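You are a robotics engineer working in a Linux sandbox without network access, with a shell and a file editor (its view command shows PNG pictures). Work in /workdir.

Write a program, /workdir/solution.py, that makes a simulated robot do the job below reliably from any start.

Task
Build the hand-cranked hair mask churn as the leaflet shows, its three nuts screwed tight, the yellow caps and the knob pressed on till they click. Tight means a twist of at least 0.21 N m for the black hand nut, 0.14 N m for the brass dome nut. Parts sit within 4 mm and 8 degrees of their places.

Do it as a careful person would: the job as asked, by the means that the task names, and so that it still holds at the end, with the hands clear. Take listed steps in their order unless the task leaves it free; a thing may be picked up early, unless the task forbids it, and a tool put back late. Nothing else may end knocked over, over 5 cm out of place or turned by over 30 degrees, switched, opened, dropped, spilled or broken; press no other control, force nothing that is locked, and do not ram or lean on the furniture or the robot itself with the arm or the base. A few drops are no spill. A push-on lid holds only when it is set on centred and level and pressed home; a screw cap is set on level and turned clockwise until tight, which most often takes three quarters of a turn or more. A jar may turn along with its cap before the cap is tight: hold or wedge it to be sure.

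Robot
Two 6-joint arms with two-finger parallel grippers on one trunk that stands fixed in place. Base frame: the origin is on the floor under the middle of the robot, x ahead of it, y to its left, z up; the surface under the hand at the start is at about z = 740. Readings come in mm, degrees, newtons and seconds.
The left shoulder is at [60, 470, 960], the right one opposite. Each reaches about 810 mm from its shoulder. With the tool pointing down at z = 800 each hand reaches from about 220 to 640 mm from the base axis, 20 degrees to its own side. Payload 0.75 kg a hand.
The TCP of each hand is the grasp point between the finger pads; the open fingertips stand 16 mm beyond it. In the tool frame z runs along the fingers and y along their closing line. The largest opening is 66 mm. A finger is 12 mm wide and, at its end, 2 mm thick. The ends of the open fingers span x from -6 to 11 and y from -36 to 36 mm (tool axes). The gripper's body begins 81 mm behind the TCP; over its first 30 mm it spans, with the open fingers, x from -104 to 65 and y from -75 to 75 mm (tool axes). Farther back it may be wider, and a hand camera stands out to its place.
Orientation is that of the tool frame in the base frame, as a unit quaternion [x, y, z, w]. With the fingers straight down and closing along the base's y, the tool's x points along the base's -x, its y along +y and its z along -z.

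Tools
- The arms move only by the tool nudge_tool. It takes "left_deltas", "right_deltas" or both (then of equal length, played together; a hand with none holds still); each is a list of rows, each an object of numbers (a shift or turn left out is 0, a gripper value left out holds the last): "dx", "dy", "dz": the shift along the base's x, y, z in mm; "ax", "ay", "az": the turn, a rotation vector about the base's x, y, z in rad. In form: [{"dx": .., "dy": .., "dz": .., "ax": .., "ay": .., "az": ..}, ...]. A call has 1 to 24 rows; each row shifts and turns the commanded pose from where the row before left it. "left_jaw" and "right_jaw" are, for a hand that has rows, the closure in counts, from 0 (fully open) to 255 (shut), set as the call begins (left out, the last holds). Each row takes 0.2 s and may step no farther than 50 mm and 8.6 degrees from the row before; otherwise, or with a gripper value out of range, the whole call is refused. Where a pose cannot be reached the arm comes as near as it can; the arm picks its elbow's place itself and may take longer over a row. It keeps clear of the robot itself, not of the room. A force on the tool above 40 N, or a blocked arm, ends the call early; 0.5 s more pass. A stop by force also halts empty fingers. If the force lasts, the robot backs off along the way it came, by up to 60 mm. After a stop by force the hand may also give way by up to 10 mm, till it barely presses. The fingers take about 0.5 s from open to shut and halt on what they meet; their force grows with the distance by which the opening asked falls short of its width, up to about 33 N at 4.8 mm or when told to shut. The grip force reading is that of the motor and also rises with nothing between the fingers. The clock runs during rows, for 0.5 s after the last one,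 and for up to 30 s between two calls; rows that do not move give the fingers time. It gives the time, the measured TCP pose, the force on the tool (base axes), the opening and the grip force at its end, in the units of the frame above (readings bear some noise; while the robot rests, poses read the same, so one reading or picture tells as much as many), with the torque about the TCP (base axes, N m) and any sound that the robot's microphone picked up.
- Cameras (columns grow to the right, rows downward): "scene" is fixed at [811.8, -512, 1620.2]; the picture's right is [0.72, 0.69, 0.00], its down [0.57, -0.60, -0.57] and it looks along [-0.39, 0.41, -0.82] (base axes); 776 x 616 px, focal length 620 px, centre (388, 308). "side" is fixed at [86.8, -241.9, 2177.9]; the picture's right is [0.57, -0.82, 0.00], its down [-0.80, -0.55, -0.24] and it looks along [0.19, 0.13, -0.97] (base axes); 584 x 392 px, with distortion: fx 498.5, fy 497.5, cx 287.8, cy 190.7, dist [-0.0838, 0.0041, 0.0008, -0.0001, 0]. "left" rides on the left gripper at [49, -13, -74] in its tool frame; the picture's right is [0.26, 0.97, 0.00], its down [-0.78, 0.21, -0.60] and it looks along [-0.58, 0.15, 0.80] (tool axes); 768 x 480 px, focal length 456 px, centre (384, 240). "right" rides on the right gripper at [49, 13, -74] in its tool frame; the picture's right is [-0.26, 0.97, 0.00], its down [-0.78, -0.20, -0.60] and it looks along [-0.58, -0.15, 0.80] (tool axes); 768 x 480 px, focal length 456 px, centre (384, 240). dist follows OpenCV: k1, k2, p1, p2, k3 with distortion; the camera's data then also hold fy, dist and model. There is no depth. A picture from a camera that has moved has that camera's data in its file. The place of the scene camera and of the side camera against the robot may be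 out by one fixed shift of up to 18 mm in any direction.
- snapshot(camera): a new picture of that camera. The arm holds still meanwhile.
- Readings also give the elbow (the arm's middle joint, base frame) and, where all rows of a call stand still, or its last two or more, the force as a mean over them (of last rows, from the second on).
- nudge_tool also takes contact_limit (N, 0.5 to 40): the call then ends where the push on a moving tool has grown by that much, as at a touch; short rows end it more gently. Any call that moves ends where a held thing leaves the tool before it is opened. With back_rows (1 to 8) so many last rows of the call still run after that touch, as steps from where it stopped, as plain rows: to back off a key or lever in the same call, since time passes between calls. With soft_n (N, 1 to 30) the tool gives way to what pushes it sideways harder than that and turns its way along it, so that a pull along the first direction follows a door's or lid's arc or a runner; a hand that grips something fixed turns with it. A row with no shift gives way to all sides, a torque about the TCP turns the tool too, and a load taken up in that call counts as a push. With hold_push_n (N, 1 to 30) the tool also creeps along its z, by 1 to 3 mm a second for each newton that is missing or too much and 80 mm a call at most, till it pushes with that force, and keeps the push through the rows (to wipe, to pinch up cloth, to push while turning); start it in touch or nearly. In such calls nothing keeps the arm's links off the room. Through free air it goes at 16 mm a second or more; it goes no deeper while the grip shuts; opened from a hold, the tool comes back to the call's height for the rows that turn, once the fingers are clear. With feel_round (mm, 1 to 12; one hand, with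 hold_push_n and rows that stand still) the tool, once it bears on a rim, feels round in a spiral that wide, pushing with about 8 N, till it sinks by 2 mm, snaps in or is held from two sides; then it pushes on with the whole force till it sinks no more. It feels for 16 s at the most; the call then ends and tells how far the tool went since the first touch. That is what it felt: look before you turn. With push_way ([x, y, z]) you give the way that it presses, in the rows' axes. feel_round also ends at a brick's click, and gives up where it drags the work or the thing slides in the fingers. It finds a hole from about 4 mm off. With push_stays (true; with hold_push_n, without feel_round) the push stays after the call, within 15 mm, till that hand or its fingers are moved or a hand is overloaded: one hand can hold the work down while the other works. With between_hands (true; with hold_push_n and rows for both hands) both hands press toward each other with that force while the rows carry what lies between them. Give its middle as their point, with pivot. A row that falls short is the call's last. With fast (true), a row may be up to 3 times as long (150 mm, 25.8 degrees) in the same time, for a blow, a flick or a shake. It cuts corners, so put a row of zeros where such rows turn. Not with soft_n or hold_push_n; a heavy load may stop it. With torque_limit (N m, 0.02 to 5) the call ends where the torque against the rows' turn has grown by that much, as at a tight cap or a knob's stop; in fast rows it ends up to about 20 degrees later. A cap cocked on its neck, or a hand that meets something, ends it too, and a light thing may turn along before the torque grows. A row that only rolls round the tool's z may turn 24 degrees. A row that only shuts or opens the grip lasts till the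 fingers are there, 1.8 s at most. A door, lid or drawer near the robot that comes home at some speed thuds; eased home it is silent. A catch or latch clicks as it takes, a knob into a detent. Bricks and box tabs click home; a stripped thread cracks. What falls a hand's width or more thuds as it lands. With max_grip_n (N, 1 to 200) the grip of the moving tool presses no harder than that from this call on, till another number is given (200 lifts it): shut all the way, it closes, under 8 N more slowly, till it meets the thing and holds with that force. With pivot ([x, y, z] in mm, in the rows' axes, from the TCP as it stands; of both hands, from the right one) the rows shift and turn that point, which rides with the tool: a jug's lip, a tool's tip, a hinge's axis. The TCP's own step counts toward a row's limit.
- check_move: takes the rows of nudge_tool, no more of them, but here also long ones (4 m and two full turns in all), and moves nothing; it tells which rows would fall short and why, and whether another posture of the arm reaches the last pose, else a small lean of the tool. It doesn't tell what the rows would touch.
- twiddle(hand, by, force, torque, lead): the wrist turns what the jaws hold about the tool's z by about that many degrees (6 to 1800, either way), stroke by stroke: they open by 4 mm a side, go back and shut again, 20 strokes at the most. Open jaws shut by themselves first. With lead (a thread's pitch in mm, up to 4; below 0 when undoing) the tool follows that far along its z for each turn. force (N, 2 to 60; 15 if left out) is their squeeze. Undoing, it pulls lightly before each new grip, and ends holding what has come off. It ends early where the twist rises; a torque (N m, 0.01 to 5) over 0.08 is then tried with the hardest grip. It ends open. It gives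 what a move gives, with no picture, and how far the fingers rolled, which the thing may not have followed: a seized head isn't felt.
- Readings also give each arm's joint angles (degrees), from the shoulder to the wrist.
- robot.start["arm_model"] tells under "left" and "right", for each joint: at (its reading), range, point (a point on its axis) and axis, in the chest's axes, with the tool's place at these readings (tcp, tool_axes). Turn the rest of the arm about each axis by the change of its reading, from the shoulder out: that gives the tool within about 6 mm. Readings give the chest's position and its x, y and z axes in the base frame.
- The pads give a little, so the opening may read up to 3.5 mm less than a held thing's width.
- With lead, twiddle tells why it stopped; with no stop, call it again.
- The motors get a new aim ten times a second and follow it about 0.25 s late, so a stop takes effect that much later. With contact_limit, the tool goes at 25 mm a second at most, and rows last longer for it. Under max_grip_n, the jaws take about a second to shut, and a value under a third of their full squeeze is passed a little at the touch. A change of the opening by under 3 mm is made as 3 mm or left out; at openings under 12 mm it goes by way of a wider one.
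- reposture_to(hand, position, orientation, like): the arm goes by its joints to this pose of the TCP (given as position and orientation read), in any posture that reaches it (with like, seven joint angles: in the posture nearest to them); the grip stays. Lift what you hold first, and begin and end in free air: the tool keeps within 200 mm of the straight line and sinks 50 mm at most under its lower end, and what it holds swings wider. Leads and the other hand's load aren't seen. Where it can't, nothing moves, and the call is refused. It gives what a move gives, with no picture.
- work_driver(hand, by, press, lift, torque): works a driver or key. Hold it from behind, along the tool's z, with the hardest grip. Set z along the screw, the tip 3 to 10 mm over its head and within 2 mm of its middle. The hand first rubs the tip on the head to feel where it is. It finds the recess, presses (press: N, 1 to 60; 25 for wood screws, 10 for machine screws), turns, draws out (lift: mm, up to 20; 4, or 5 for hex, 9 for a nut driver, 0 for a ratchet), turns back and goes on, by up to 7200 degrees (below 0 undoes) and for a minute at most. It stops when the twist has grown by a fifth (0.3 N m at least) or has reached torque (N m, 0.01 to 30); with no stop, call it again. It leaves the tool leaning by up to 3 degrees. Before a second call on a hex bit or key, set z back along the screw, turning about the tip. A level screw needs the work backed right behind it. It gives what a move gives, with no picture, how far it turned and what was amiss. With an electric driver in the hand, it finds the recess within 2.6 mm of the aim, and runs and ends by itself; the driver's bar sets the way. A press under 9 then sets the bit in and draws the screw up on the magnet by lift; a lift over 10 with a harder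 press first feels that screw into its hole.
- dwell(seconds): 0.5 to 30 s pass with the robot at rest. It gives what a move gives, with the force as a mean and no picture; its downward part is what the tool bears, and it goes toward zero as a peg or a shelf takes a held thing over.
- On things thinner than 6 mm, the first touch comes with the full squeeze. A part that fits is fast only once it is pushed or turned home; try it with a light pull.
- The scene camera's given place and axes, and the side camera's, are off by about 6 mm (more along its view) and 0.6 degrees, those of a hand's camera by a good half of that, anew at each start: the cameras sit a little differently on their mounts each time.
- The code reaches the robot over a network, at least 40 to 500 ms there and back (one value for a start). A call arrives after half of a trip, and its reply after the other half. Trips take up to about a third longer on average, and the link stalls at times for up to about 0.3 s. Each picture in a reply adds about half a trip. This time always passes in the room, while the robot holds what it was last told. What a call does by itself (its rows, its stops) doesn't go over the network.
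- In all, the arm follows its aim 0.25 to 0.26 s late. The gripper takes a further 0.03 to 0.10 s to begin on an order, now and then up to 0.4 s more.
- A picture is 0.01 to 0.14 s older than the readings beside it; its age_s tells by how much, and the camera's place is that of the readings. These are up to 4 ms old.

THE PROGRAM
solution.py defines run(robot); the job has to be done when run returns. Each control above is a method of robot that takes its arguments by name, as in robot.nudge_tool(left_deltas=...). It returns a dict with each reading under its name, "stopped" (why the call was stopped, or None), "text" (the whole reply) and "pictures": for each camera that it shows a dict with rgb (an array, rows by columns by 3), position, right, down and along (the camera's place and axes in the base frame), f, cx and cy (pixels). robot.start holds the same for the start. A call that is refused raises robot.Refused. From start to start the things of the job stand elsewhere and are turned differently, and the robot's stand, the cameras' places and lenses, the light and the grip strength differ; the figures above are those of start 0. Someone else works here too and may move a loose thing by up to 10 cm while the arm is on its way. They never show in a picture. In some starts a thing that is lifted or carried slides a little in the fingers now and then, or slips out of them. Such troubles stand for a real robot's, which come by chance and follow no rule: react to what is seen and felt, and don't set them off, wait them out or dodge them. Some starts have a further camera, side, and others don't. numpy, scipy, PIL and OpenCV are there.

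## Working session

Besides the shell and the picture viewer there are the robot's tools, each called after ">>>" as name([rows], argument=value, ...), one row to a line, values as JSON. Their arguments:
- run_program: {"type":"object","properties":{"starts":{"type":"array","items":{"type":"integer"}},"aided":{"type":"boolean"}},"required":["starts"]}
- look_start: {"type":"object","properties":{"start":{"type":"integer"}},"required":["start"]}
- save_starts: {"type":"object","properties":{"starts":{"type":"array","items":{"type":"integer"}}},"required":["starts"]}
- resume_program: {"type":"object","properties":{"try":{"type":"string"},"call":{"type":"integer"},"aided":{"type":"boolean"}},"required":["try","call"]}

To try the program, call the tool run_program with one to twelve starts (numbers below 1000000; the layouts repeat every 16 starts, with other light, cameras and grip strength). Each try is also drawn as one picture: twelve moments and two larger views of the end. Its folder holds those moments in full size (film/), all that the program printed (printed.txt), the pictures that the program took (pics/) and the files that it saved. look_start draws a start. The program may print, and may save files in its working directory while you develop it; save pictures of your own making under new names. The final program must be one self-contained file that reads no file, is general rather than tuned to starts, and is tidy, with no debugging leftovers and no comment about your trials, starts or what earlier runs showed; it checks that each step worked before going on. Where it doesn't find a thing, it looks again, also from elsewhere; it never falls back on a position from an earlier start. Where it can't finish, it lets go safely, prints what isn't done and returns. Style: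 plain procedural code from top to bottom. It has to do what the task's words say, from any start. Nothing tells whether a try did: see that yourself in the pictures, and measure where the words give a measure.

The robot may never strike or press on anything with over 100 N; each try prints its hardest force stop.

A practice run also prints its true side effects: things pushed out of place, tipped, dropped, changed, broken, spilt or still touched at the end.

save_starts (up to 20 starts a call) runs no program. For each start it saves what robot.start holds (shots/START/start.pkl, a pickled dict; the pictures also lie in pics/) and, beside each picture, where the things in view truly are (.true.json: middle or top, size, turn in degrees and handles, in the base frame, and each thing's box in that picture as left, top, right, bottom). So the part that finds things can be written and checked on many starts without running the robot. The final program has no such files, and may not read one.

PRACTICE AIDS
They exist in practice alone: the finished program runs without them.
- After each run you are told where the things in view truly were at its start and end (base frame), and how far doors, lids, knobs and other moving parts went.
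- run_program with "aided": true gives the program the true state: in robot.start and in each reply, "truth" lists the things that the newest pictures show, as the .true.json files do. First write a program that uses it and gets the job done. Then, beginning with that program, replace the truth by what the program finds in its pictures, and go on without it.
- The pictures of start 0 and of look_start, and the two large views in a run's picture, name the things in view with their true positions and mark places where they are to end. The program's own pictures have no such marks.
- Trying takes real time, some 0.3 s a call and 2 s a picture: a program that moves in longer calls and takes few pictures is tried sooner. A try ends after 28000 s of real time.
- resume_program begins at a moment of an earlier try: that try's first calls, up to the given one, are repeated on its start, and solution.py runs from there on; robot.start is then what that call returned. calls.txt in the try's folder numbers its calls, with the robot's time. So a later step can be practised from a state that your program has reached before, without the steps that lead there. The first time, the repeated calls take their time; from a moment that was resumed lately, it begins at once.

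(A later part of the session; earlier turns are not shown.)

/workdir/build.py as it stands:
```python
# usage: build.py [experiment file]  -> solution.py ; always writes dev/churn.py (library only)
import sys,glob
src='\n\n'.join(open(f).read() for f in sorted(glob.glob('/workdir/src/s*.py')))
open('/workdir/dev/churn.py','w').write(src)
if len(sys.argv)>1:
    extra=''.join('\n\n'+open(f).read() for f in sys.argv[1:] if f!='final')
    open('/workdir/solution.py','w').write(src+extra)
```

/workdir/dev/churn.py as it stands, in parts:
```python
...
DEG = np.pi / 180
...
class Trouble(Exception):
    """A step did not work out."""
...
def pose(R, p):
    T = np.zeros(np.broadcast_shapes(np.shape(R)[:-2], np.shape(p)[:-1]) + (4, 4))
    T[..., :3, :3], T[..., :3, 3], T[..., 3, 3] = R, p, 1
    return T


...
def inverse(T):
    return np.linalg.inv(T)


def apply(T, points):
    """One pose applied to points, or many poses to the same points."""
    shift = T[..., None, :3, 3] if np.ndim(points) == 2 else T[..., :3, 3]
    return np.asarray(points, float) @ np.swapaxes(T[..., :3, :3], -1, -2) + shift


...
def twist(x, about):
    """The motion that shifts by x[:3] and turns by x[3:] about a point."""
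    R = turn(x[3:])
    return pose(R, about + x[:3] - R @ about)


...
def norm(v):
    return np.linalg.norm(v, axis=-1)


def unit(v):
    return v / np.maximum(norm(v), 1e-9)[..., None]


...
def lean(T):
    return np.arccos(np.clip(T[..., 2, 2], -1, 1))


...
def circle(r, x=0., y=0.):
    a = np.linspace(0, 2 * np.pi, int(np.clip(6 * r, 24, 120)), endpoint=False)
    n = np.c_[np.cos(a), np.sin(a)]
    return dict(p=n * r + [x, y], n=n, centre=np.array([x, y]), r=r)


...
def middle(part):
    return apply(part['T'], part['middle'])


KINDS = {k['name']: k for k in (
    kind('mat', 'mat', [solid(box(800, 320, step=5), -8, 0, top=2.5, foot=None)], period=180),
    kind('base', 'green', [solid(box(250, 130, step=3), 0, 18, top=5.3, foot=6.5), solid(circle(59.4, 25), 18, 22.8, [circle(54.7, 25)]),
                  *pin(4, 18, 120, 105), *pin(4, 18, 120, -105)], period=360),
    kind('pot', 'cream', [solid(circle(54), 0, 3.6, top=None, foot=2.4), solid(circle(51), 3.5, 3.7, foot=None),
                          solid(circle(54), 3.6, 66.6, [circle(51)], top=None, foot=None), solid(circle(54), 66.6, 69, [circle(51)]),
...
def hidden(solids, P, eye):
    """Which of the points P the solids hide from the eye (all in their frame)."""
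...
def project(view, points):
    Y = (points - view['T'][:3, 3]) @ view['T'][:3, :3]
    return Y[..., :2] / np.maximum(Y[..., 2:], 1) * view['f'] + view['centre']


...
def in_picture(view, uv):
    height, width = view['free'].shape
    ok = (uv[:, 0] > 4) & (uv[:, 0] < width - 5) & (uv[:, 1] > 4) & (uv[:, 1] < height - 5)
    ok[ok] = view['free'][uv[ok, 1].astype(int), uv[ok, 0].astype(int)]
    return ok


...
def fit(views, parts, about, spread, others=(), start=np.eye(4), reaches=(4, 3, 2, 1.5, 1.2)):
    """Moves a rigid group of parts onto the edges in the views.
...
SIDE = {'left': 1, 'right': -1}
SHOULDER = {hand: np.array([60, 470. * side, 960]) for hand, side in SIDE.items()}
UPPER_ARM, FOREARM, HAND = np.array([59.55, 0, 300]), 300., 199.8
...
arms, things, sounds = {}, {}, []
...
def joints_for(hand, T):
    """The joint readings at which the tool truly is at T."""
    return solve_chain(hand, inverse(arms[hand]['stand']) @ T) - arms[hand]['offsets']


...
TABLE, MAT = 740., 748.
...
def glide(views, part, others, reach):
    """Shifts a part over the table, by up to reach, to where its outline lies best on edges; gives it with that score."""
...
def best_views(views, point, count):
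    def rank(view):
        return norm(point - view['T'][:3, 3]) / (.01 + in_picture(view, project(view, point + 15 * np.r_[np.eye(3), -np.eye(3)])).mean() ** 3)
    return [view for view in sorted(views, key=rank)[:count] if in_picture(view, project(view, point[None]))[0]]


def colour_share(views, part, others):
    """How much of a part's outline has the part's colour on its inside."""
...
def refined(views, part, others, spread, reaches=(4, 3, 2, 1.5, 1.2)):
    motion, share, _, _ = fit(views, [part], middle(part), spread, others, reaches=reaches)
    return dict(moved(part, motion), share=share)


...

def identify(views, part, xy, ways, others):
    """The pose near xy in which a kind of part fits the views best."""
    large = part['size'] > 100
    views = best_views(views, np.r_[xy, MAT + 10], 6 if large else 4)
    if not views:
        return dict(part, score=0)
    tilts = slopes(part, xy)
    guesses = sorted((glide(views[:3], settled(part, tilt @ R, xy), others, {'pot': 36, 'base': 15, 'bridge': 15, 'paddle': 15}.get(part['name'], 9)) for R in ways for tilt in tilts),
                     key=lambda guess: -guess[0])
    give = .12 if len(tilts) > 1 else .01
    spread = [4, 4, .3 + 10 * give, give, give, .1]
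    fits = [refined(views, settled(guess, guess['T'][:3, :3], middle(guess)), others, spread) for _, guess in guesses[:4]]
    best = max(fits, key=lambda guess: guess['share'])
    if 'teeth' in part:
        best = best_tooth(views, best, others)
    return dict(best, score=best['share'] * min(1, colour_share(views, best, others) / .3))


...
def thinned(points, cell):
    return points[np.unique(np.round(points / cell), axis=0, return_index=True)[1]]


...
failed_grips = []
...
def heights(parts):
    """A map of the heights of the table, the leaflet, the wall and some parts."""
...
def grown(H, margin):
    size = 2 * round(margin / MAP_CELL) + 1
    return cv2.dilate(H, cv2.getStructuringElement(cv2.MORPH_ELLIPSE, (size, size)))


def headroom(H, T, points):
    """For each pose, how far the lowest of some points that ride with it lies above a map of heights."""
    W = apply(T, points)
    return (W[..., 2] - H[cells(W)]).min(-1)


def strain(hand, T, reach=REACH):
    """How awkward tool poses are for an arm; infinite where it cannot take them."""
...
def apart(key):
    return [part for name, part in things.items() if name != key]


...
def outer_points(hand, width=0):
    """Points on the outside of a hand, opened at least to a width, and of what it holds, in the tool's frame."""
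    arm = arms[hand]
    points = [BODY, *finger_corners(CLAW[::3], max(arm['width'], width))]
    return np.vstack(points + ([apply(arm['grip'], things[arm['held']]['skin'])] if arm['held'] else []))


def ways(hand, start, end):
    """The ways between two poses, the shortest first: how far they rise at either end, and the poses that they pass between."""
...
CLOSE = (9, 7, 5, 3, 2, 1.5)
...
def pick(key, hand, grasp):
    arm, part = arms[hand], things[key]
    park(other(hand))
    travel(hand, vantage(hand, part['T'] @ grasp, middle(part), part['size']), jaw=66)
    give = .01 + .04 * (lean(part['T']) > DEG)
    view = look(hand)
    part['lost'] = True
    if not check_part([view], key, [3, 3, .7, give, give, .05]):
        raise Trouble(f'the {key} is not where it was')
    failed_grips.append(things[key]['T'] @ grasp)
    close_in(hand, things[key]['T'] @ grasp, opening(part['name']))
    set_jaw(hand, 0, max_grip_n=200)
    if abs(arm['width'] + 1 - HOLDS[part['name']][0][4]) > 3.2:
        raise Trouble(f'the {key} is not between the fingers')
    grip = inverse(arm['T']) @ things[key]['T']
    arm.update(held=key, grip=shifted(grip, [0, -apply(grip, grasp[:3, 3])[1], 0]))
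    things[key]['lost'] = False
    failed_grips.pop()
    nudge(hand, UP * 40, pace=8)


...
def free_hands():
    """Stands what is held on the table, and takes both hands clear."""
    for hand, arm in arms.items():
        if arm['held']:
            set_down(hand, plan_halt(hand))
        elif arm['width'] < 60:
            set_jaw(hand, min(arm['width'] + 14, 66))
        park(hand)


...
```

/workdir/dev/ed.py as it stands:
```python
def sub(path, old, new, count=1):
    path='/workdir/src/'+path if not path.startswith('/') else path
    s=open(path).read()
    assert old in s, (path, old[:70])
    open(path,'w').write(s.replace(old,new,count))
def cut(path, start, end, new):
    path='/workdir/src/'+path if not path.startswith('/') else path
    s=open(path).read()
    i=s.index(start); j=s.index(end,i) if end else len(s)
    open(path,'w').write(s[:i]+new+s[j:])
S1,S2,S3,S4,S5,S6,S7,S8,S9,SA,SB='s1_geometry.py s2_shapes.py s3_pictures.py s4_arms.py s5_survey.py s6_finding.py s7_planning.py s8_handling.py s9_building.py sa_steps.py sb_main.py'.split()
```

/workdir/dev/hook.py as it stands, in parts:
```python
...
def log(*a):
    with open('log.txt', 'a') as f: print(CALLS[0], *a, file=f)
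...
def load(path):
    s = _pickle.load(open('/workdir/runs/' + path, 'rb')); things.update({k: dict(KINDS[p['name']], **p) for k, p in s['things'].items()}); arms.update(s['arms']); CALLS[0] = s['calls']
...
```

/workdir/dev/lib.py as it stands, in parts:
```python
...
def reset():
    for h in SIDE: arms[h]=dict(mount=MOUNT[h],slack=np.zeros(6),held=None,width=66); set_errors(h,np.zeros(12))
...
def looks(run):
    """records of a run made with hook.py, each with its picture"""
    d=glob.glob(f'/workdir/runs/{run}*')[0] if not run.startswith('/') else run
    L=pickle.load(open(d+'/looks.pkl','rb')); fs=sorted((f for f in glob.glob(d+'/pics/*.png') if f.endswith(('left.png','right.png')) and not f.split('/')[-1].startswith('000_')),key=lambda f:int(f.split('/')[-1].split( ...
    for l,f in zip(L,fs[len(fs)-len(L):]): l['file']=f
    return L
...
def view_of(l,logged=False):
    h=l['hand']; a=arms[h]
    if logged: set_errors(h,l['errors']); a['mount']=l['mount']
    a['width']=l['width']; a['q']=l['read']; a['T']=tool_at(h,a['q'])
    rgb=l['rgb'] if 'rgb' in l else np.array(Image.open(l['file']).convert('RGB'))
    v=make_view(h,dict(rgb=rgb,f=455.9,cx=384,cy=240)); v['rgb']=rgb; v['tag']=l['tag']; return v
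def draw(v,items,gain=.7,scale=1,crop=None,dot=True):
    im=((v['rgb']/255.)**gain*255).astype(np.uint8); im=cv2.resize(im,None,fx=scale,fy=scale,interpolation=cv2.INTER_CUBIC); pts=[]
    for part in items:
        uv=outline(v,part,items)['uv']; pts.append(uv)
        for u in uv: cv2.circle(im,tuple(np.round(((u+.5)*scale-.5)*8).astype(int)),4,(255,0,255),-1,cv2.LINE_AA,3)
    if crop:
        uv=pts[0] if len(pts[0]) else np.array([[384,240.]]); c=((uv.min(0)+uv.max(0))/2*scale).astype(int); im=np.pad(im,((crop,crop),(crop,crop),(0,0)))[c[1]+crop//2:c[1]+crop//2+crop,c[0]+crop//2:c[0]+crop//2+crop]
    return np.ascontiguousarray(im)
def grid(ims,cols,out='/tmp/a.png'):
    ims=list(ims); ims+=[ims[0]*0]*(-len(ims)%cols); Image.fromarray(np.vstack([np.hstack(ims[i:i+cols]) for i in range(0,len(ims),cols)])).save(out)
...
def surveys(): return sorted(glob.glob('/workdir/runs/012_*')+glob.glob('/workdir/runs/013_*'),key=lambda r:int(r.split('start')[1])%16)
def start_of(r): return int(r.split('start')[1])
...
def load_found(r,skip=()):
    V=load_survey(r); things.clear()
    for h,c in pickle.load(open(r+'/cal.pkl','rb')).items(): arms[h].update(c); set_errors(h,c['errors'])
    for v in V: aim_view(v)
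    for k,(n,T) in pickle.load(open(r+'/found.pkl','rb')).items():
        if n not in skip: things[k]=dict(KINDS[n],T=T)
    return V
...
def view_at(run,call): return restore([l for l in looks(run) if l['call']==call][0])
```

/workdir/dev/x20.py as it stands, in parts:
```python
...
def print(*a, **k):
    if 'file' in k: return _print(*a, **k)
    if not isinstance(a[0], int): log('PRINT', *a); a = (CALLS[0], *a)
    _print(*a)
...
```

```bash
cd /workdir; grep -n "knob" runs/034_start0/log.txt | cut -c1-220 | head -30; grep -n "knob" runs/033_start5/log.txt | cut -c1-220 | head -20;  grep -n "knob" runs/033_start12/log.txt | cut -c1-220 | head -20
```

```text
27:46 {'mat': 0.0, 'bridge': 0.77, 'base': 0.75, 'sleeve': 0.87, 'sleeve 2': 0.85, 'big gear': 0.77, 'pot': 0.75, 'bar': 0.71, 'knob': 0.88, 'gear': 0.86, 'gear 2': 0.85, 'dome nut': 0.84, 'cap': 0.84, 'nut': 0.76, 'cap 
1539:1167 plan knob [465.3 -86.8] 7.3 [('right', np.float64(7.3), 'tilt', 50, array([ 420.8, -132. ,  906.8]))]
1540:1167 plan knob [465.3 -26.8] 7.1 [('right', np.float64(7.1), 'tilt', 50, array([420.3, -71.8, 906.7]))]
1544:1171 part knob True 0.75 [3.  2.4 0.5] [-1.7 -2.9  0.1] at [-382.    28.8   11.1] tool [-23.1  36.5  26.1]
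1564:1186 aimed knob right [-0.  -0.2 24.7] mine [-48.3  46.5 197.2] yaw -87.4 tilt 4.2 | host mine [-47.   18.  162.3] yaw 92.8 tilt 3.9 true [-44.7  19.8 163. ] yaw -91.0 tilt 3 z [148. 177.] | cam [70.8 62.8 34.9]
1581:1197 aimed knob right [ 0.4 -0.1 26.7] mine [-46.9  45.4 199.6] yaw -89.4 tilt 3.2 | host mine [-47.1  17.8 162.4] yaw 90.5 tilt 3.2 true [-44.7  19.8 162. ] yaw -92.0 tilt 3 z [148. 177.] | cam [73.2 59.6 35.8]
1599:1209 aimed knob right [ 0.6 -0.1 26. ] mine [-46.5  43.9 198.7] yaw -89.8 tilt 3.4 | host mine [-47.   17.7 162.1] yaw 90.0 tilt 3.4 true [-44.7  19.8 162. ] yaw -93.0 tilt 3 z [148. 177.] | cam [73.7 59.1 35.6]
1614:1218 aimed knob right [-0.7  0.3 23.5] mine [-46.3  47.6 195.7] yaw -89.9 tilt 3.4 | host mine [-47.1  17.7 162. ] yaw 90.0 tilt 3.6 true [-44.7  19.8 162. ] yaw -93.0 tilt 3 z [148. 177.] | cam [73.7 59.1 35.7]
1632:1228 aimed knob right [ 0.   0.7 27.5] mine [-44.8  45.8 200.2] yaw -90.0 tilt 3.6 | host mine [-47.1  17.6 162.2] yaw 89.9 tilt 3.2 true [-44.7  19.8 162. ] yaw -93.0 tilt 3 z [148. 177.] | cam [73.6 59.2 35.5]
1648:1238 aimed knob right [ 0.6 -0.  27. ] mine [-47.9  45.2 199.4] yaw -90.0 tilt 3.5 | host mine [-47.1  17.6 162. ] yaw 89.8 tilt 3.3 true [-44.7  19.8 162. ] yaw -93.0 tilt 3 z [148. 177.] | cam [73.2 59.1 37.5]
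1653:1241 PRINT Trouble: the knob does not go into its place.
1669:1254 plan knob [464.1 -85.4] 1.4 [('right', np.float64(1.4), 'tilt', 15, array([ 419.3, -130.6,  906.1]))]
1672:1257 part knob True 0.85 [1.3 0.2 0.5] [-0.2  0.   0. ] at [-40.6 109.7   1.4] tool [-15.7 -27.6  45.7]
1689:1269 aimed knob right [-0.5 -0.2 22.5] mine [-42.1  45.4 195.4] yaw -122.1 tilt 3.4 | host mine [-44.4  17.4 162.1] yaw 87.4 tilt 2.8 true [-43.7  19.8 163. ] yaw -93.0 tilt 3 z [148. 177.] | cam [-32.2  58.1  85.7]
1711:1283 aimed knob right [-0.6  0.1 24.7] mine [-38.2  45.5 197.5] yaw -125.6 tilt 2.6 | host mine [-42.   17.9 162. ] yaw 84.6 tilt 2.7 true [-42.7  19.7 162. ] yaw -96.0 tilt 3 z [148. 177.] | cam [-29.8  59.   85.8]
1726:1292 aimed knob right [ 0.6  0.2 27.1] mine [-39.5  43.6 200.4] yaw -126.5 tilt 2.6 | host mine [-42.5  17.8 162.3] yaw 83.7 tilt 2.8 true [-42.7  19.7 162. ] yaw -97.0 tilt 3 z [148. 177.] | cam [-28.9  59.5  85.9]
1743:1303 aimed knob right [-0.1  0.6 25.7] mine [-36.1  45.9 198.9] yaw -127.6 tilt 2.6 | host mine [-41.7  18.1 162.5] yaw 82.4 tilt 2.7 true [-41.7  19.7 162. ] yaw -98.0 tilt 3 z [148. 177.] | cam [-27.7  59.8  85.3]
1758:1312 aimed knob right [ 0.4  0.6 24.1] mine [-35.5  44.  198. ] yaw -128.7 tilt 2.9 | host mine [-41.6  18.5 162.8] yaw 81.1 tilt 2.4 true [-41.7  18.7 162. ] yaw -100.0 tilt 3 z [148. 177.] | cam [-25.9  60.2  85.5
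1772:1320 aimed knob right [-0.1 -0.7 25.6] mine [-36.5  47.1 199.7] yaw -130.1 tilt 2.5 | host mine [-40.3  18.9 163.2] yaw 79.8 tilt 2.3 true [-40.7  18.7 162. ] yaw -101.0 tilt 3 z [148. 177.] | cam [-25.8  60.7  85.1
1777:1323 PRINT Trouble: the knob does not go into its place.
1793:1336 plan knob [465.8 -87.4] 0.9 [('right', np.float64(0.9), 'tilt', 10, array([ 421.3, -133.2,  906.7]))]
1796:1339 part knob True 0.85 [0.7 0.8 0.3] [-0.2  0.   0. ] at [-36.5 108.1   0.5] tool [-13.6 -23.3  46.4]
1813:1351 aimed knob right [ 0.1  0.  25.5] mine [-34.   45.9 199.9] yaw -131.2 tilt 3.1 | host mine [-39.7  19.  163.5] yaw 78.3 tilt 2.3 true [-40.7  18.7 163. ] yaw -102.0 tilt 3 z [148. 177.] | cam [-20.2  57.2  91.4
1828:1360 aimed knob right [-0.2 -0.8 24.5] mine [-33.4  46.3 199. ] yaw -133.0 tilt 2.4 | host mine [-39.3  19.  163.6] yaw 77.0 tilt 2.3 true [-39.7  18.7 162. ] yaw -104.0 tilt 3 z [148. 177.] | cam [-18.5  56.   92.3
1843:1369 aimed knob right [-0.6  0.6 24.8] mine [-31.7  44.5 199.6] yaw -134.3 tilt 2.3 | host mine [-38.7  18.9 163.8] yaw 75.4 tilt 2.3 true [-39.7  18.7 162. ] yaw -105.0 tilt 3 z [148. 177.] | cam [-17.   55.6  92.6
1857:1377 aimed knob right [ 0.1 -0.2 25.3] mine [-29.6  46.1 200.1] yaw -136.0 tilt 2.6 | host mine [-38.1  18.8 163.9] yaw 73.6 tilt 2.3 true [-38.7  18.7 163. ] yaw -107.0 tilt 3 z [148. 177.] | cam [-14.9  56.   92.5
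1871:1385 aimed knob right [ 0.1  0.4 24.6] mine [-27.8  43.6 199.5] yaw -137.6 tilt 2.6 | host mine [-37.4  18.7 164. ] yaw 72.0 tilt 2.3 true [-38.7  17.7 162. ] yaw -109.0 tilt 3 z [148. 177.] | cam [-13.6  56.3  92.5
1886:1394 aimed knob right [ 0.3 -0.4 26.2] mine [-29.1  45.5 201.2] yaw -139.1 tilt 2.2 | host mine [-36.9  18.6 164. ] yaw 70.9 tilt 2.2 true [-37.7  17.7 162. ] yaw -110.0 tilt 3 z [148. 177.] | cam [-12.1  55.9  92.9
1891:1397 PRINT Trouble: the knob does not go into its place.
1907:1410 plan knob [464.9 -87.5] 0.6 [('right', np.float64(0.6), 'tilt', 15, array([ 420.5, -133.1,  907. ]))]
28:47 {'mat': 0.0, 'bridge': 0.72, 'base': 0.68, 'sleeve': 0.88, 'sleeve 2': 0.87, 'pot': 0.82, 'bar': 0.79, 'big gear': 0.75, 'dome nut': 0.89, 'knob': 0.83, 'gear': 0.83, 'gear 2': 0.8, 'nut': 0.75, 'cap': 0.75, 'bush'
1397:1062 plan knob [462.7 -72.4] 4.3 [('right', np.float64(4.3), 'tilt', 50, array([ 414.8, -113.8,  907.8]))]
1400:1065 part knob False 0.83 [0. 0. 0.] [0. 0. 0.] at [-252.8   47.1   10.2] tool [-20.   25.3  28.7]
1401:1065 PRINT Trouble: the knob is not where it was.
1410:1078 found knob 0.8 [ 411.8 -317.5  758.9] tilt 90 was [ 397.3 -337.3  758.6]
1411:1078 plan knob [462.7 -72.4] 4.4 [('right', np.float64(4.4), 'tilt', 50, array([ 414.8, -113.8,  907.8]))]
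1414:1081 part knob True 0.88 [-0.7 -0.7 -0.5] [-0.5  0.   0. ] at [-232.8   34.3   10. ] tool [-18.5  24.4  27.3]
1434:1094 aimed knob right [ 0.4 -0.2 24. ] mine [-41.5  45.2 200. ] yaw 86.5 tilt 0.2 | host mine [-43.6  18.8 163. ] yaw 86.1 tilt 0.1 true [-49.4  18.6 163. ] yaw -79.0 tilt 3 z [148. 177.] | cam [-82.9 -55.6  39.3]
1452:1106 aimed knob right [ 0.4 -0.5 23.3] mine [-41.2  45.1 199.3] yaw 86.5 tilt 0.2 | host mine [-43.6  18.8 163. ] yaw 86.1 tilt 0.1 true [-48.4  18.7 162. ] yaw -80.0 tilt 3 z [148. 177.] | cam [-83.4 -55.9  38.1]
1475:1121 aimed knob right [-0.1  0.3 23.2] mine [-42.   46.  199.3] yaw 86.6 tilt 0.4 | host mine [-43.6  18.8 163. ] yaw 86.1 tilt 0.1 true [-48.4  18.7 162. ] yaw -81.0 tilt 3 z [148. 177.] | cam [-83.5 -56.   36.2]
1492:1132 aimed knob right [-0.1  0.6 23.8] mine [-42.3  43.2 199.8] yaw 85.2 tilt 1.0 | host mine [-43.6  18.8 163. ] yaw 86.1 tilt 0.1 true [-47.4  18.7 162. ] yaw -82.0 tilt 3 z [148. 177.] | cam [-84.3 -54.6  35.6]
1507:1141 aimed knob right [-0.2 -0.1 21.2] mine [-42.8  44.3 197.2] yaw 85.8 tilt 1.1 | host mine [-43.6  18.8 163. ] yaw 86.1 tilt 0.1 true [-47.4  18.7 162. ] yaw -83.0 tilt 3 z [148. 177.] | cam [-83.8 -55.8  35.1]
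1525:1151 aimed knob right [ 0.1 -0.2 24.1] mine [-40.3  44.6 200.1] yaw 86.0 tilt 0.6 | host mine [-43.6  18.8 163. ] yaw 86.1 tilt 0.1 true [-47.4  18.7 162. ] yaw -83.0 tilt 3 z [148. 177.] | cam [-83.6 -56.   35.1]
1531:1155 PRINT Trouble: the knob does not go into its place.
1549:1170 plan knob [462.9 -72.2] 1.0 [('right', np.float64(1.0), 'tilt', 5, array([ 415.1, -114.2,  907.6]))]
1551:1172 part knob True 0.89 [ 0.5  0.9 -0.2] [-0.3  0.1  0. ] at [-63.9 112.3   0.2] tool [ -8.4 -13.5  45.3]
1569:1185 aimed knob right [ 0.1  0.6 23.9] mine [-41.2  44.4 199.8] yaw -108.9 tilt 0.3 | host mine [-43.4  18.7 163. ] yaw 86.1 tilt 0.3 true [-46.4  18.8 163. ] yaw -84.0 tilt 3 z [148. 177.] | cam [-40.6  43.  101.8]
1589:1198 aimed knob right [-0.1  0.6 23.6] mine [-41.2  45.5 199.4] yaw -108.3 tilt 0.6 | host mine [-43.6  19.4 163. ] yaw 86.3 tilt 0.6 true [-47.4  18.7 162. ] yaw -83.0 tilt 3 z [148. 177.] | cam [-61.1  57.6  74.2]
1609:1210 aimed knob right [-0.  -0.4 23.9] mine [-42.5  44.9 199.7] yaw -109.1 tilt 0.6 | host mine [-43.5  19.6 163. ] yaw 85.8 tilt 0.7 true [-46.4  18.8 162. ] yaw -85.0 tilt 3 z [148. 177.] | cam [-62.   59.1  72.3]
1626:1221 aimed knob right [ 0.4  0.3 25.2] mine [-41.   47.2 200.7] yaw -108.9 tilt 1.3 | host mine [-43.5  19.9 163. ] yaw 85.7 tilt 1.1 true [-45.4  18.9 162. ] yaw -86.0 tilt 3 z [148. 177.] | cam [-62.7  60.4  70.3]
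27:46 {'mat': 0.0, 'bridge': 0.74, 'base': 0.7, 'sleeve': 0.91, 'sleeve 2': 0.9, 'pot': 0.83, 'bar': 0.76, 'big gear': 0.72, 'dome nut': 0.88, 'gear': 0.85, 'knob': 0.81, 'gear 2': 0.81, 'cap': 0.79, 'bush': 0.75, 'nut':
1488:1109 plan knob [459.8 -81.2] 4.5 [('right', np.float64(4.5), 'tilt', 60, array([ 412.9, -124.4,  908.2]))]
1491:1112 part knob True 0.82 [-2.  -5.8 -0.7] [ 0.9  0.1 -0.5] at [-297.4   74.8    9.5] tool [-28.4  32.5  25.4]
1532:1157 plan knob [459.8 -81.3] 6.1 [('right', np.float64(6.1), 'tilt', 50, array([ 413.4, -124.6,  907.7]))]
1533:1157 plan knob [499.8 122.7] 5.1 [('right', np.float64(5.1), 'tilt', 50, array([447.8,  86.1, 907.7]))]
1536:1160 part knob True 0.8 [-0.2  0.2 -0.9] [-0.7 -0.   0.2] at [-70.2 114.8  10.3] tool [-27.3  33.2  28.6]
1558:1175 aimed knob right [-0.5  0.2 25.6] mine [-46.1  44.2 201.5] yaw 90.6 tilt 0.7 | host mine [-45.3  18.9 163. ] yaw 91.0 tilt 0.3 true [-45.7  19.4 163. ] yaw -90.0 tilt 3 z [148. 177.] | cam [-70.3 -54.4  34.6]
1573:1185 part knob True 0.47 [-0.5 -0.8 -0.7] [ 0.5 -0.6  0. ] at [-45.8  45.5 159.3] tool [-43.   42.3  50.1]
1574:1185 part knob True 0.41 [-1.8  1.1  0. ] [ 0.2 -0.1  0. ] at [-44.   46.9 160. ] tool [-44.   44.4  49.4]
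1575:1185 verify knob 0.41 mine [-44.   46.9 176. ] yaw 89.7 tilt 0.2
1576:1185 DONE 19 knob t=2238 07:26
```

```bash
cd /workdir/dev; export OMP_NUM_THREADS=1; python3 ../build.py; cat > t_flip.py <<'E'
from lib import *
def flipped(p):
    return dict(p,T=p['T']@twist(np.r_[0,0,0,np.pi,0,0],p['middle']))
ims=[]
for run,call in (('034_start0',1171),('033_start5',1081),('033_start12',1112),('033_start12',1160),('034_start0',1257),('033_start5',1172)):
    v=view_at(run,call); p=things['knob']; oth=apart('knob')
    p=glide([v],p,oth,6)[1]
    a=refined([v],p,oth,[3,3,.7,.05,.05,.05],CLOSE); b=refined([v],flipped(a),oth,[3,3,.7,.05,.05,.05],CLOSE)
    print(run,call,a['share'],b['share'])
    ims+=[draw(v,[a],scale=2,crop=300),draw(dict(v),[dict(a,solids=a['solids'])],scale=2,crop=300)*0+draw(v,[b],scale=2,crop=300)]
grid(ims,4)
E
python3 t_flip.py
```

```text
034_start0 1171 0.7547759580412938 0.6988584543462271
033_start5 1081 0.8770725745007794 0.6668769369980192
033_start12 1112 0.8246616455488136 0.707942145933379
033_start12 1160 0.7996002400065163 0.5559179667017833
034_start0 1257 0.8609676163703953 0.8312334019612856
033_start5 1172 0.9079736851291982 0.6367323065977093
```

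View /tmp/a.png

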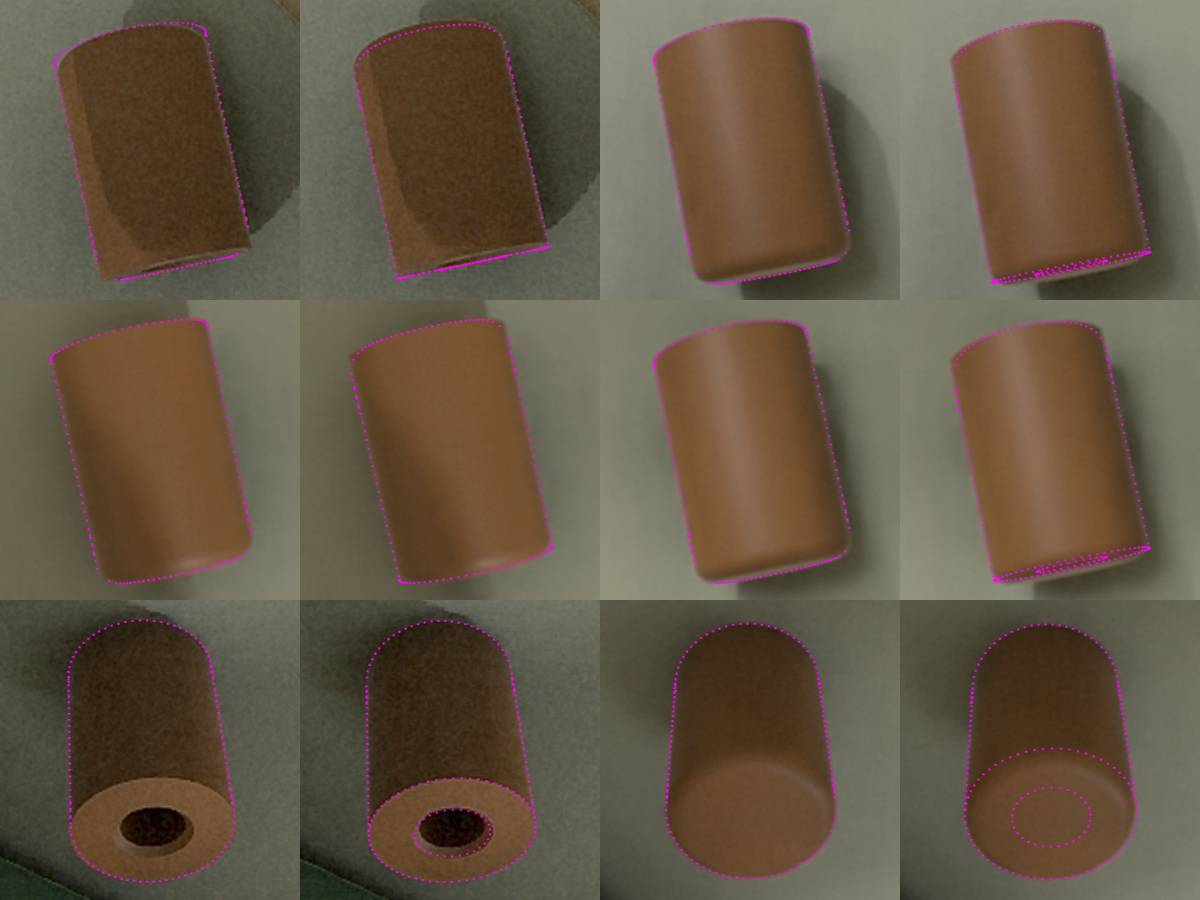

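```bash
cd /workdir/dev; export OMP_NUM_THREADS=1; cat > t_flip.py <<'E'
from lib import *
def flipped(p):
    return dict(p,T=p['T']@twist(np.r_[0,0,0,np.pi,0,0],p['middle']))
def hollow(view,part,others):
    """log contrast of the middle of the underside against its rim, and weight"""
    s=part['solids'][0]; T=part['T']; eye=view['T'][:3,3]
    facing=-unit(eye-T[:3,3])@T[:3,2]
    ring=np.c_[circle(1)['p'],np.zeros(24)]
    P=apply(T,np.vstack([ring*s['holes'][0]['r']*.45,ring*(s['holes'][0]['r']+s['outline']['r'])/2]))
    uv=project(view,P)
    if facing<.2 or not in_picture(view,uv).all() or any(hidden(o['solids'],apply(inverse(o['T']),P),apply(inverse(o['T']),eye)).any() for o in others if o['name']!='mat'): return None
    g=np.log(cv2.remap(view['image'],np.float32(uv[None]),None,cv2.INTER_LINEAR)[0].mean(1)+6)
    return round(float(np.median(g[24:])-np.median(g[:24])),2), round(float(facing),2), round(float(norm(eye-T[:3,3])))
runs=surveys()+['/workdir/runs/034_start0','/workdir/runs/034_start3','/workdir/runs/033_start12']
ims=[]
for r in [runs[int(i)] for i in sys.argv[1:]] or runs:
    if os.path.exists(r+'/found.pkl'): V=load_found(r)
    else:
        s=pickle.load(open(r+'/state_survey.pkl','rb')); reset(); things.clear(); things.update({k:dict(KINDS[p['name']],**p) for k,p in s['things'].items()})
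        for h in SIDE: arms[h]=dict(s['arms'][h])
        V=[view_of(l) for l in looks(r) if l['tag']=='survey']
    for k,p in things.items():
        if p['name'] in('knob','cap','dome nut') and (lean(p['T'])>.5):
            W=best_views(V,middle(p),8); res=[]
            for q in (p,flipped(p)):
                out=[]
                for v in W:
                    z=refined([v],q,apart(k),[1.5,1.5,1,.01,.01,.01],(3,2,1.5)); h=hollow(v,z,apart(k))
                    if h: out.append(h)
                res.append(out)
            e=[(lambda f:(round(f[1],2),f[2]))(fit(W[:4],[q],middle(q),[4,4,.4,.01,.01,.1],apart(k))) for q in (p,flipped(p))]
            print(start_of(r)%16,k,round(lean(p['T'])/DEG),'dir',round(np.degrees(np.arctan2(p['T'][1,2],p['T'][0,2]))),e,res[0],'|',res[1],flush=True)
E
time python3 t_flip.py 2>&1 | sed 's/np.float64//g'
```

```text
0 knob 90 dir 151 [((0.73), 372), ((0.72), 549)] [] | [(0.46, 0.57, 357), (0.31, 0.36, 362), (0.25, 0.35, 667)]
1 knob 90 dir -50 [((0.81), 671), ((0.79), 552)] [(0.33, 0.32, 297), (0.54, 0.64, 357), (0.34, 0.43, 556)] | [(-0.01, 0.35, 301)]
1 cap 2 90 dir 91 [((0.69), 358), ((0.68), 453)] [] | [(0.07, 0.38, 333), (0.2, 0.47, 337), (0.58, 0.86, 636)]
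2 knob 90 dir 11 [((0.83), 672), ((0.79), 550)] [(1.16, 0.66, 366), (1.03, 0.56, 371)] | [(0.15, 0.2, 586)]
3 knob 90 dir 175 [((0.87), 430), ((0.76), 486)] [] | [(-0.06, 0.59, 352)]
4 knob 109 dir -170 [((0.82), 440), ((0.69), 336)] [(0.76, 0.57, 583)] | []
4 cap 2 90 dir 174 [((0.65), 399), ((0.6), 402)] [(0.57, 0.22, 351), (0.44, 0.2, 642)] | [(0.05, 0.25, 307), (0.07, 0.29, 324)]
4 knob 109 dir -170 [((0.83), 447), ((0.72), 347)] [(0.83, 0.57, 591)] | []
4 cap 2 90 dir 176 [((0.68), 403), ((0.67), 406)] [(0.69, 0.25, 344), (0.51, 0.24, 650)] | [(0.04, 0.25, 296), (0.06, 0.26, 317)]
5 knob 90 dir -95 [((0.83), 669), ((0.79), 555)] [(0.39, 0.29, 294), (0.92, 0.87, 551)] | [(0.01, 0.26, 352)]
6 dome nut 31 dir -1 [((0.81), 398), ((0.67), 615)] [] | [(-0.0, 0.4, 349), (-0.02, 0.4, 356), (0.0, 0.39, 367), (0.02, 0.27, 574)]
6 knob 90 dir -117 [((0.68), 613), ((0.73), 611)] [(0.22, 0.22, 386), (0.66, 0.82, 528)] | []
7 knob 90 dir -161 [((0.91), 426), ((0.77), 430)] [(0.68, 0.29, 683)] | [(-0.03, 0.6, 389)]
8 knob 90 dir 110 [((0.87), 325), ((0.72), 503)] [] | [(0.0, 0.24, 308), (0.02, 0.48, 406), (-0.02, 0.61, 365)]
9 knob 90 dir 24 [((0.86), 596), ((0.76), 487)] [(1.0, 0.49, 353), (1.27, 0.64, 375)] | [(0.07, 0.43, 532)]
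10 knob 90 dir 149 [((0.83), 494), ((0.69), 729)] [] | [(0.01, 0.2, 318), (-0.02, 0.48, 316), (-0.02, 0.62, 350), (-0.08, 0.77, 464), (-0.05, 0.59, 469), (0.02, 0.58, 587)]
11 knob 90 dir 145 [((0.78), 462), ((0.67), 696)] [] | [(0.05, 0.27, 298), (-0.03, 0.61, 348), (-0.0, 0.34, 356), (0.04, 0.74, 421), (0.06, 0.4, 569)]
13 knob 90 dir 155 [((0.84), 532), ((0.61), 584)] [] | [(-0.05, 0.64, 395), (-0.04, 0.42, 437), (0.08, 0.36, 498)]
14 knob 90 dir -163 [((0.79), 428), ((0.66), 598)] [] | [(0.05, 0.64, 421)]
14 dome nut 29 dir -81 [((0.76), 406), ((0.68), 629)] [] | [(0.01, 0.66, 337), (-0.01, 0.38, 382), (-0.0, 0.27, 428), (0.08, 0.4, 507)]
15 knob 71 dir 102 [((0.82), 442), ((0.67), 661)] [] | [(-0.03, 0.75, 332), (0.02, 0.25, 408)]
0 knob 90 dir 150 [((0.81), 372), ((0.78), 546)] [] | [(0.58, 0.56, 346), (0.33, 0.37, 353), (0.34, 0.37, 671)]
3 knob 90 dir 175 [((0.8), 430), ((0.64), 486)] [] | [(-0.04, 0.58, 353)]
12 knob 90 dir 94 [((0.79), 505), ((0.67), 621)] [] | [(-0.02, 0.35, 295), (0.05, 0.26, 334), (-0.06, 0.86, 572), (-0.01, 0.63, 407)]
real	0m14.500s
user	0m13.907s
sys	0m0.447s
```

```bash
cd /workdir/dev; export OMP_NUM_THREADS=1; cat > /tmp/e1.py <<'E'
import sys; sys.path.insert(0,'/workdir/dev')
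from ed import *
sub(S6,'''def identify(views''','''def hollowness(view, part, others):
    """How clearly a view shows the dark mouth of a hole in the underside of a part; below 0 where it shows a plain face."""
    wall, eye = part['solids'][0], view['T'][:3, 3]
    facing = unit(part['T'][:3, 3] - eye) @ part['T'][:3, 2]
    if facing < .3:
        return 0
    ring, inner = np.c_[circle(1)['p'], np.zeros(24)], wall['holes'][0]['r']
    T = refined([view], part, others, [1.5, 1.5, 1, .01, .01, .01], (3, 2, 1.5))['T']
    points = apply(T, np.vstack([ring * inner * .45, ring * (inner + wall['outline']['r']) / 2]))
    uv = project(view, points)
    if not in_picture(view, uv).all() or any(hidden(o['solids'], *(apply(inverse(o['T']), p) for p in (points, eye))).any() for o in others):
        return 0
    grey = np.log(view['image'][uv[:, 1].astype(int), uv[:, 0].astype(int)].mean(1) + 6)
    return facing * np.clip(np.median(grey[24:]) - np.median(grey[:24]) - .14, -.14, .4)


def turned_over(part):
    return dict(part, T=part['T'] @ twist(np.array([0, 0, 0, np.pi, 0, 0]), part['middle']))


def wrong_way_round(views, part, others):
    """How much the views speak for a cap-like part having its hole at the other end."""
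    if part['name'] not in ('cap', 'knob', 'dome nut'):
        return 0
    return sum(hollowness(view, turned_over(part), others) - hollowness(view, part, others) for view in views)


def identify(views''')
sub(S6,'''    large = part['size'] > 100
    views = best_views(views, np.r_[xy, MAT + 10], 6 if large else 4)
''','''    many = best_views(views, np.r_[xy, MAT + 10], 8)
    views = many[:6 if part['size'] > 100 else 4]
''')
sub(S6,'''    return dict(best, score=best['share'] * min(1, colour_share(views, best, others) / .3))''','''    score = best['share'] * min(1, colour_share(views, best, others) / .3)
    if score > .4 and wrong_way_round(many, best, others) > 0:
        best = refined(views, turned_over(best), others, spread)
    return dict(best, score=score)''')
sub(S8,'''    failed_grips.append(things[key]['T'] @ grasp)
''','''    if wrong_way_round([view], things[key], apart(key)) > .08:
        things[key] = dict(turned_over(things[key]), lost=False)
        raise Trouble(f'the {key} lies the other way round')
    failed_grips.append(things[key]['T'] @ grasp)
''')
sub(S7,'''    return np.vstack(points + ([apply(arm['grip'], things[arm['held']]['skin'])] if arm['held'] else []))''','''    if arm['held']:
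        points.append(apply(arm['grip'], thinned(np.vstack([things[arm['held']]['skin'] * [1, k, 1] for k in (1, .6, .2)]), 4)))
    return np.vstack(points)''')
E
python3 /tmp/e1.py; python3 ../build.py
sed -i 's/^C.print=lambda s:OUT.append(.!!.+s)/def pr(s):\n    OUT.append("!!"+s+"@"+"<".join(f.name for f in traceback.extract_tb(sys.exc_info()[2])[:0:-1]))\n    if os.environ.get("STOP"): pickle.dump((dict(things),{h:dict(a) for h,a in arms.items()},LASTARGS),open(f"\/tmp\/stop_{i}.pkl","wb")); raise KeyboardInterrupt\nC.print=pr\nC.wrong_way_round=lambda *a:0\nLASTARGS={}\ndef keep(name):\n    f=getattr(C,name)\n    def g(*a,**k): LASTARGS[name]=a; return f(*a,**k)\n    setattr(C,name,g)\nkeep("vantage"); keep("clearest_way")/; s/    except Trouble as t: OUT.append(.GAVE UP.)/    except (Trouble,KeyboardInterrupt) as t: OUT.append("GAVE UP")/' t_dry.py
(STOP=1 python3 t_dry.py 2 4 > /tmp/d1.txt 2>&1 &) ; STOP=1 python3 t_dry.py 3 > /tmp/d2.txt 2>&1; sleep 5; cat /tmp/d1.txt /tmp/d2.txt
```

```text
2 41 {'rows': 2903, 'calls': 418, 'strokes': 4} [456,-22,90] pot:L15 bar:L20 pad:L25 pad:L20 <<claw -3 line_up<close_in<pick<pick_>> sle:L5 sle:R10 sle:L5 [456,78,90] bri:L10 nut:R10 nut:L-0 [452,14,90] nut:R-25 nut:R-0 col:R-35 bus:L20 bus:L10 gea:R30 gea:R10 gea:L15 cap:R25 cap:R35 !!Trouble: the right hand has no place to look from.@vantage<g<pick<pick_<fetch<put_on<install GAVE UP
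4 29 {'rows': 1524, 'calls': 211, 'strokes': 4} [463,-39,90] pot:L20 bar:L20 pad:L30 pad:L20 <<claw -4 line_up<close_in<pick<pick_>> sle:L5 sle:R10 sle:L10 bri:R20 <<claw -4 line_up<close_in<pick<pick_>> nut:R-0 nut:L-0 !!Trouble: the left hand has no clear way.@clearest_way<g<travel<close_in<tighten<install GAVE UP
3 117 {'rows': 4171, 'calls': 554, 'strokes': 6} [512,40,-90] pot:L25 <<claw -56 line_up<close_in<slide_base<slide_>> [512,60,-90] bar:L20 pad:L20 <<claw -14 line_up<close_in<pick<pick_>> pad:L30 sle:L10 sle:L5 sle:R25 bri:R-25 bri:L-30 [524,-32,-100] nut:R-0 [513,60,-90] nut:L-0 col:L35 bus:L25 bus:L25 gea:R40 gea:R35 cap:R40 cap:R35 big:R20 big:L15 cra:R10 cra:L15 [509,-228,-90] dom:R-0 kno:R80 kno:R-50 !!Trouble: the right hand has no place to look from.@vantage<g<pick<pick_<fetch<put_on<install GAVE UP
```

```bash
cd /workdir/dev; export OMP_NUM_THREADS=1; cat > t_tmp.py <<'E'
from lib import *
def ld(i):
    t,a,L=pickle.load(open(f'/tmp/stop_{i}.pkl','rb')); things.clear(); things.update(t); arms.update(a); return L
for i in (2,3):
    hand,near,point,radius=ld(i)['vantage']; arm=arms[hand]; R=near[:3,:3]
    print(i,point,near[:3,3],near[:3,2],joints_for(hand,near)/DEG,strain(hand,near), norm(apply(near,[0,0,-HAND])-SHOULDER[hand]))
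    for d in (120,160,200,260):
        T=pose(R,point-R@apply(arm['mount'],unit(np.array([0,-.1,1]))*d))
        print('  ',d,T[:3,3],joints_for(hand,T)/DEG,strain(hand,T),norm(apply(T,[0,0,-HAND])-SHOULDER[hand]).round(),headroom(grown(heights(apart(None)),14),T,outer_points(hand,66)))
hand,T,points=ld(4)['clearest_way']; a=arms[hand]
print(a['T'][:3,3],T[:3,3],a['q']/DEG,joints_for(hand,T)/DEG,strain(hand,a['T']),strain(hand,T),a['width'],[w[:2] for w in ways(hand,a['T'],T)],norm(apply(T,[0,0,-HAND])-SHOULDER[hand]), things['nut']['T'][:3,3],things['nut 2']['T'][:3,3])
E
python3 t_tmp.py
```

```text
2 [ 345.77 -420.34  746.9 ] [ 347.54 -423.42  759.19] [-0.29  0.5  -0.82] [  -8.02   30.82  120.67   29.35   55.51 -153.87] 2.132511683184191 350.6324631590658
   120 [ 360.87 -449.34  767.36] [ -11.72   31.2   116.67   26.03   59.58 -153.61] 2.0884420646811988 368.0 -1073.3316178846226
   160 [ 374.2  -483.1   784.17] [ -16.18   30.89  111.72   22.32   65.43 -153.48] 2.048399842374426 388.0 -1117.3484152705992
   200 [ 387.53 -516.86  800.98] [ -20.14   31.32  105.84   19.36   71.45 -153.65] 2.027474517540417 411.0 -1179.4420017236553
   260 [ 407.52 -567.5   826.2 ] [ -25.28   33.4    95.2    15.99   80.8  -154.19] 2.016997960432553 451.0 -1180.168820206872
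3 [ 436. -413.  751.] [ 436.  -420.5  760.2] [-0.    0.64 -0.77] [ -12.47   36.06  111.76   51.82   55.37 -141.29] 2.197693963404163 387.026899458101
   120 [ 431.28 -444.65  768.75] [ -16.12   34.83  111.69   48.96   57.71 -141.68] 2.1481390686737103 387.0 -1094.2600616555728
   160 [ 425.83 -481.85  782.39] [ -21.57   33.44  110.33   44.63   61.86 -141.95] 2.0717585398497533 393.0 -1129.3362242481983
   200 [ 420.38 -519.06  796.04] [ -26.79   32.58  107.97   40.65   66.4  -142.28] 2.0102275427917995 402.0 -1192.7652916154152
   260 [ 412.2  -574.86  816.5 ] [ -34.06   32.4   102.57   35.49   73.79 -142.92] 1.945117013707713 423.0 -1175.111915054371
[463.39  66.1  883.91] [463.41  66.12 899.41] [ -44.28   51.02   42.15   -2.28   87.26 -150.  ] [ -44.26   50.77   39.66   -2.34   89.98 -150.  ] 3.792621336374287 4.07177647978053 41 [(0, 0), (0, 0), (0, 0), (0, 0), (0, 0)] 587.567219637169 [463.41  66.12 857.41] [ 306.08 -296.54  749.03]
```

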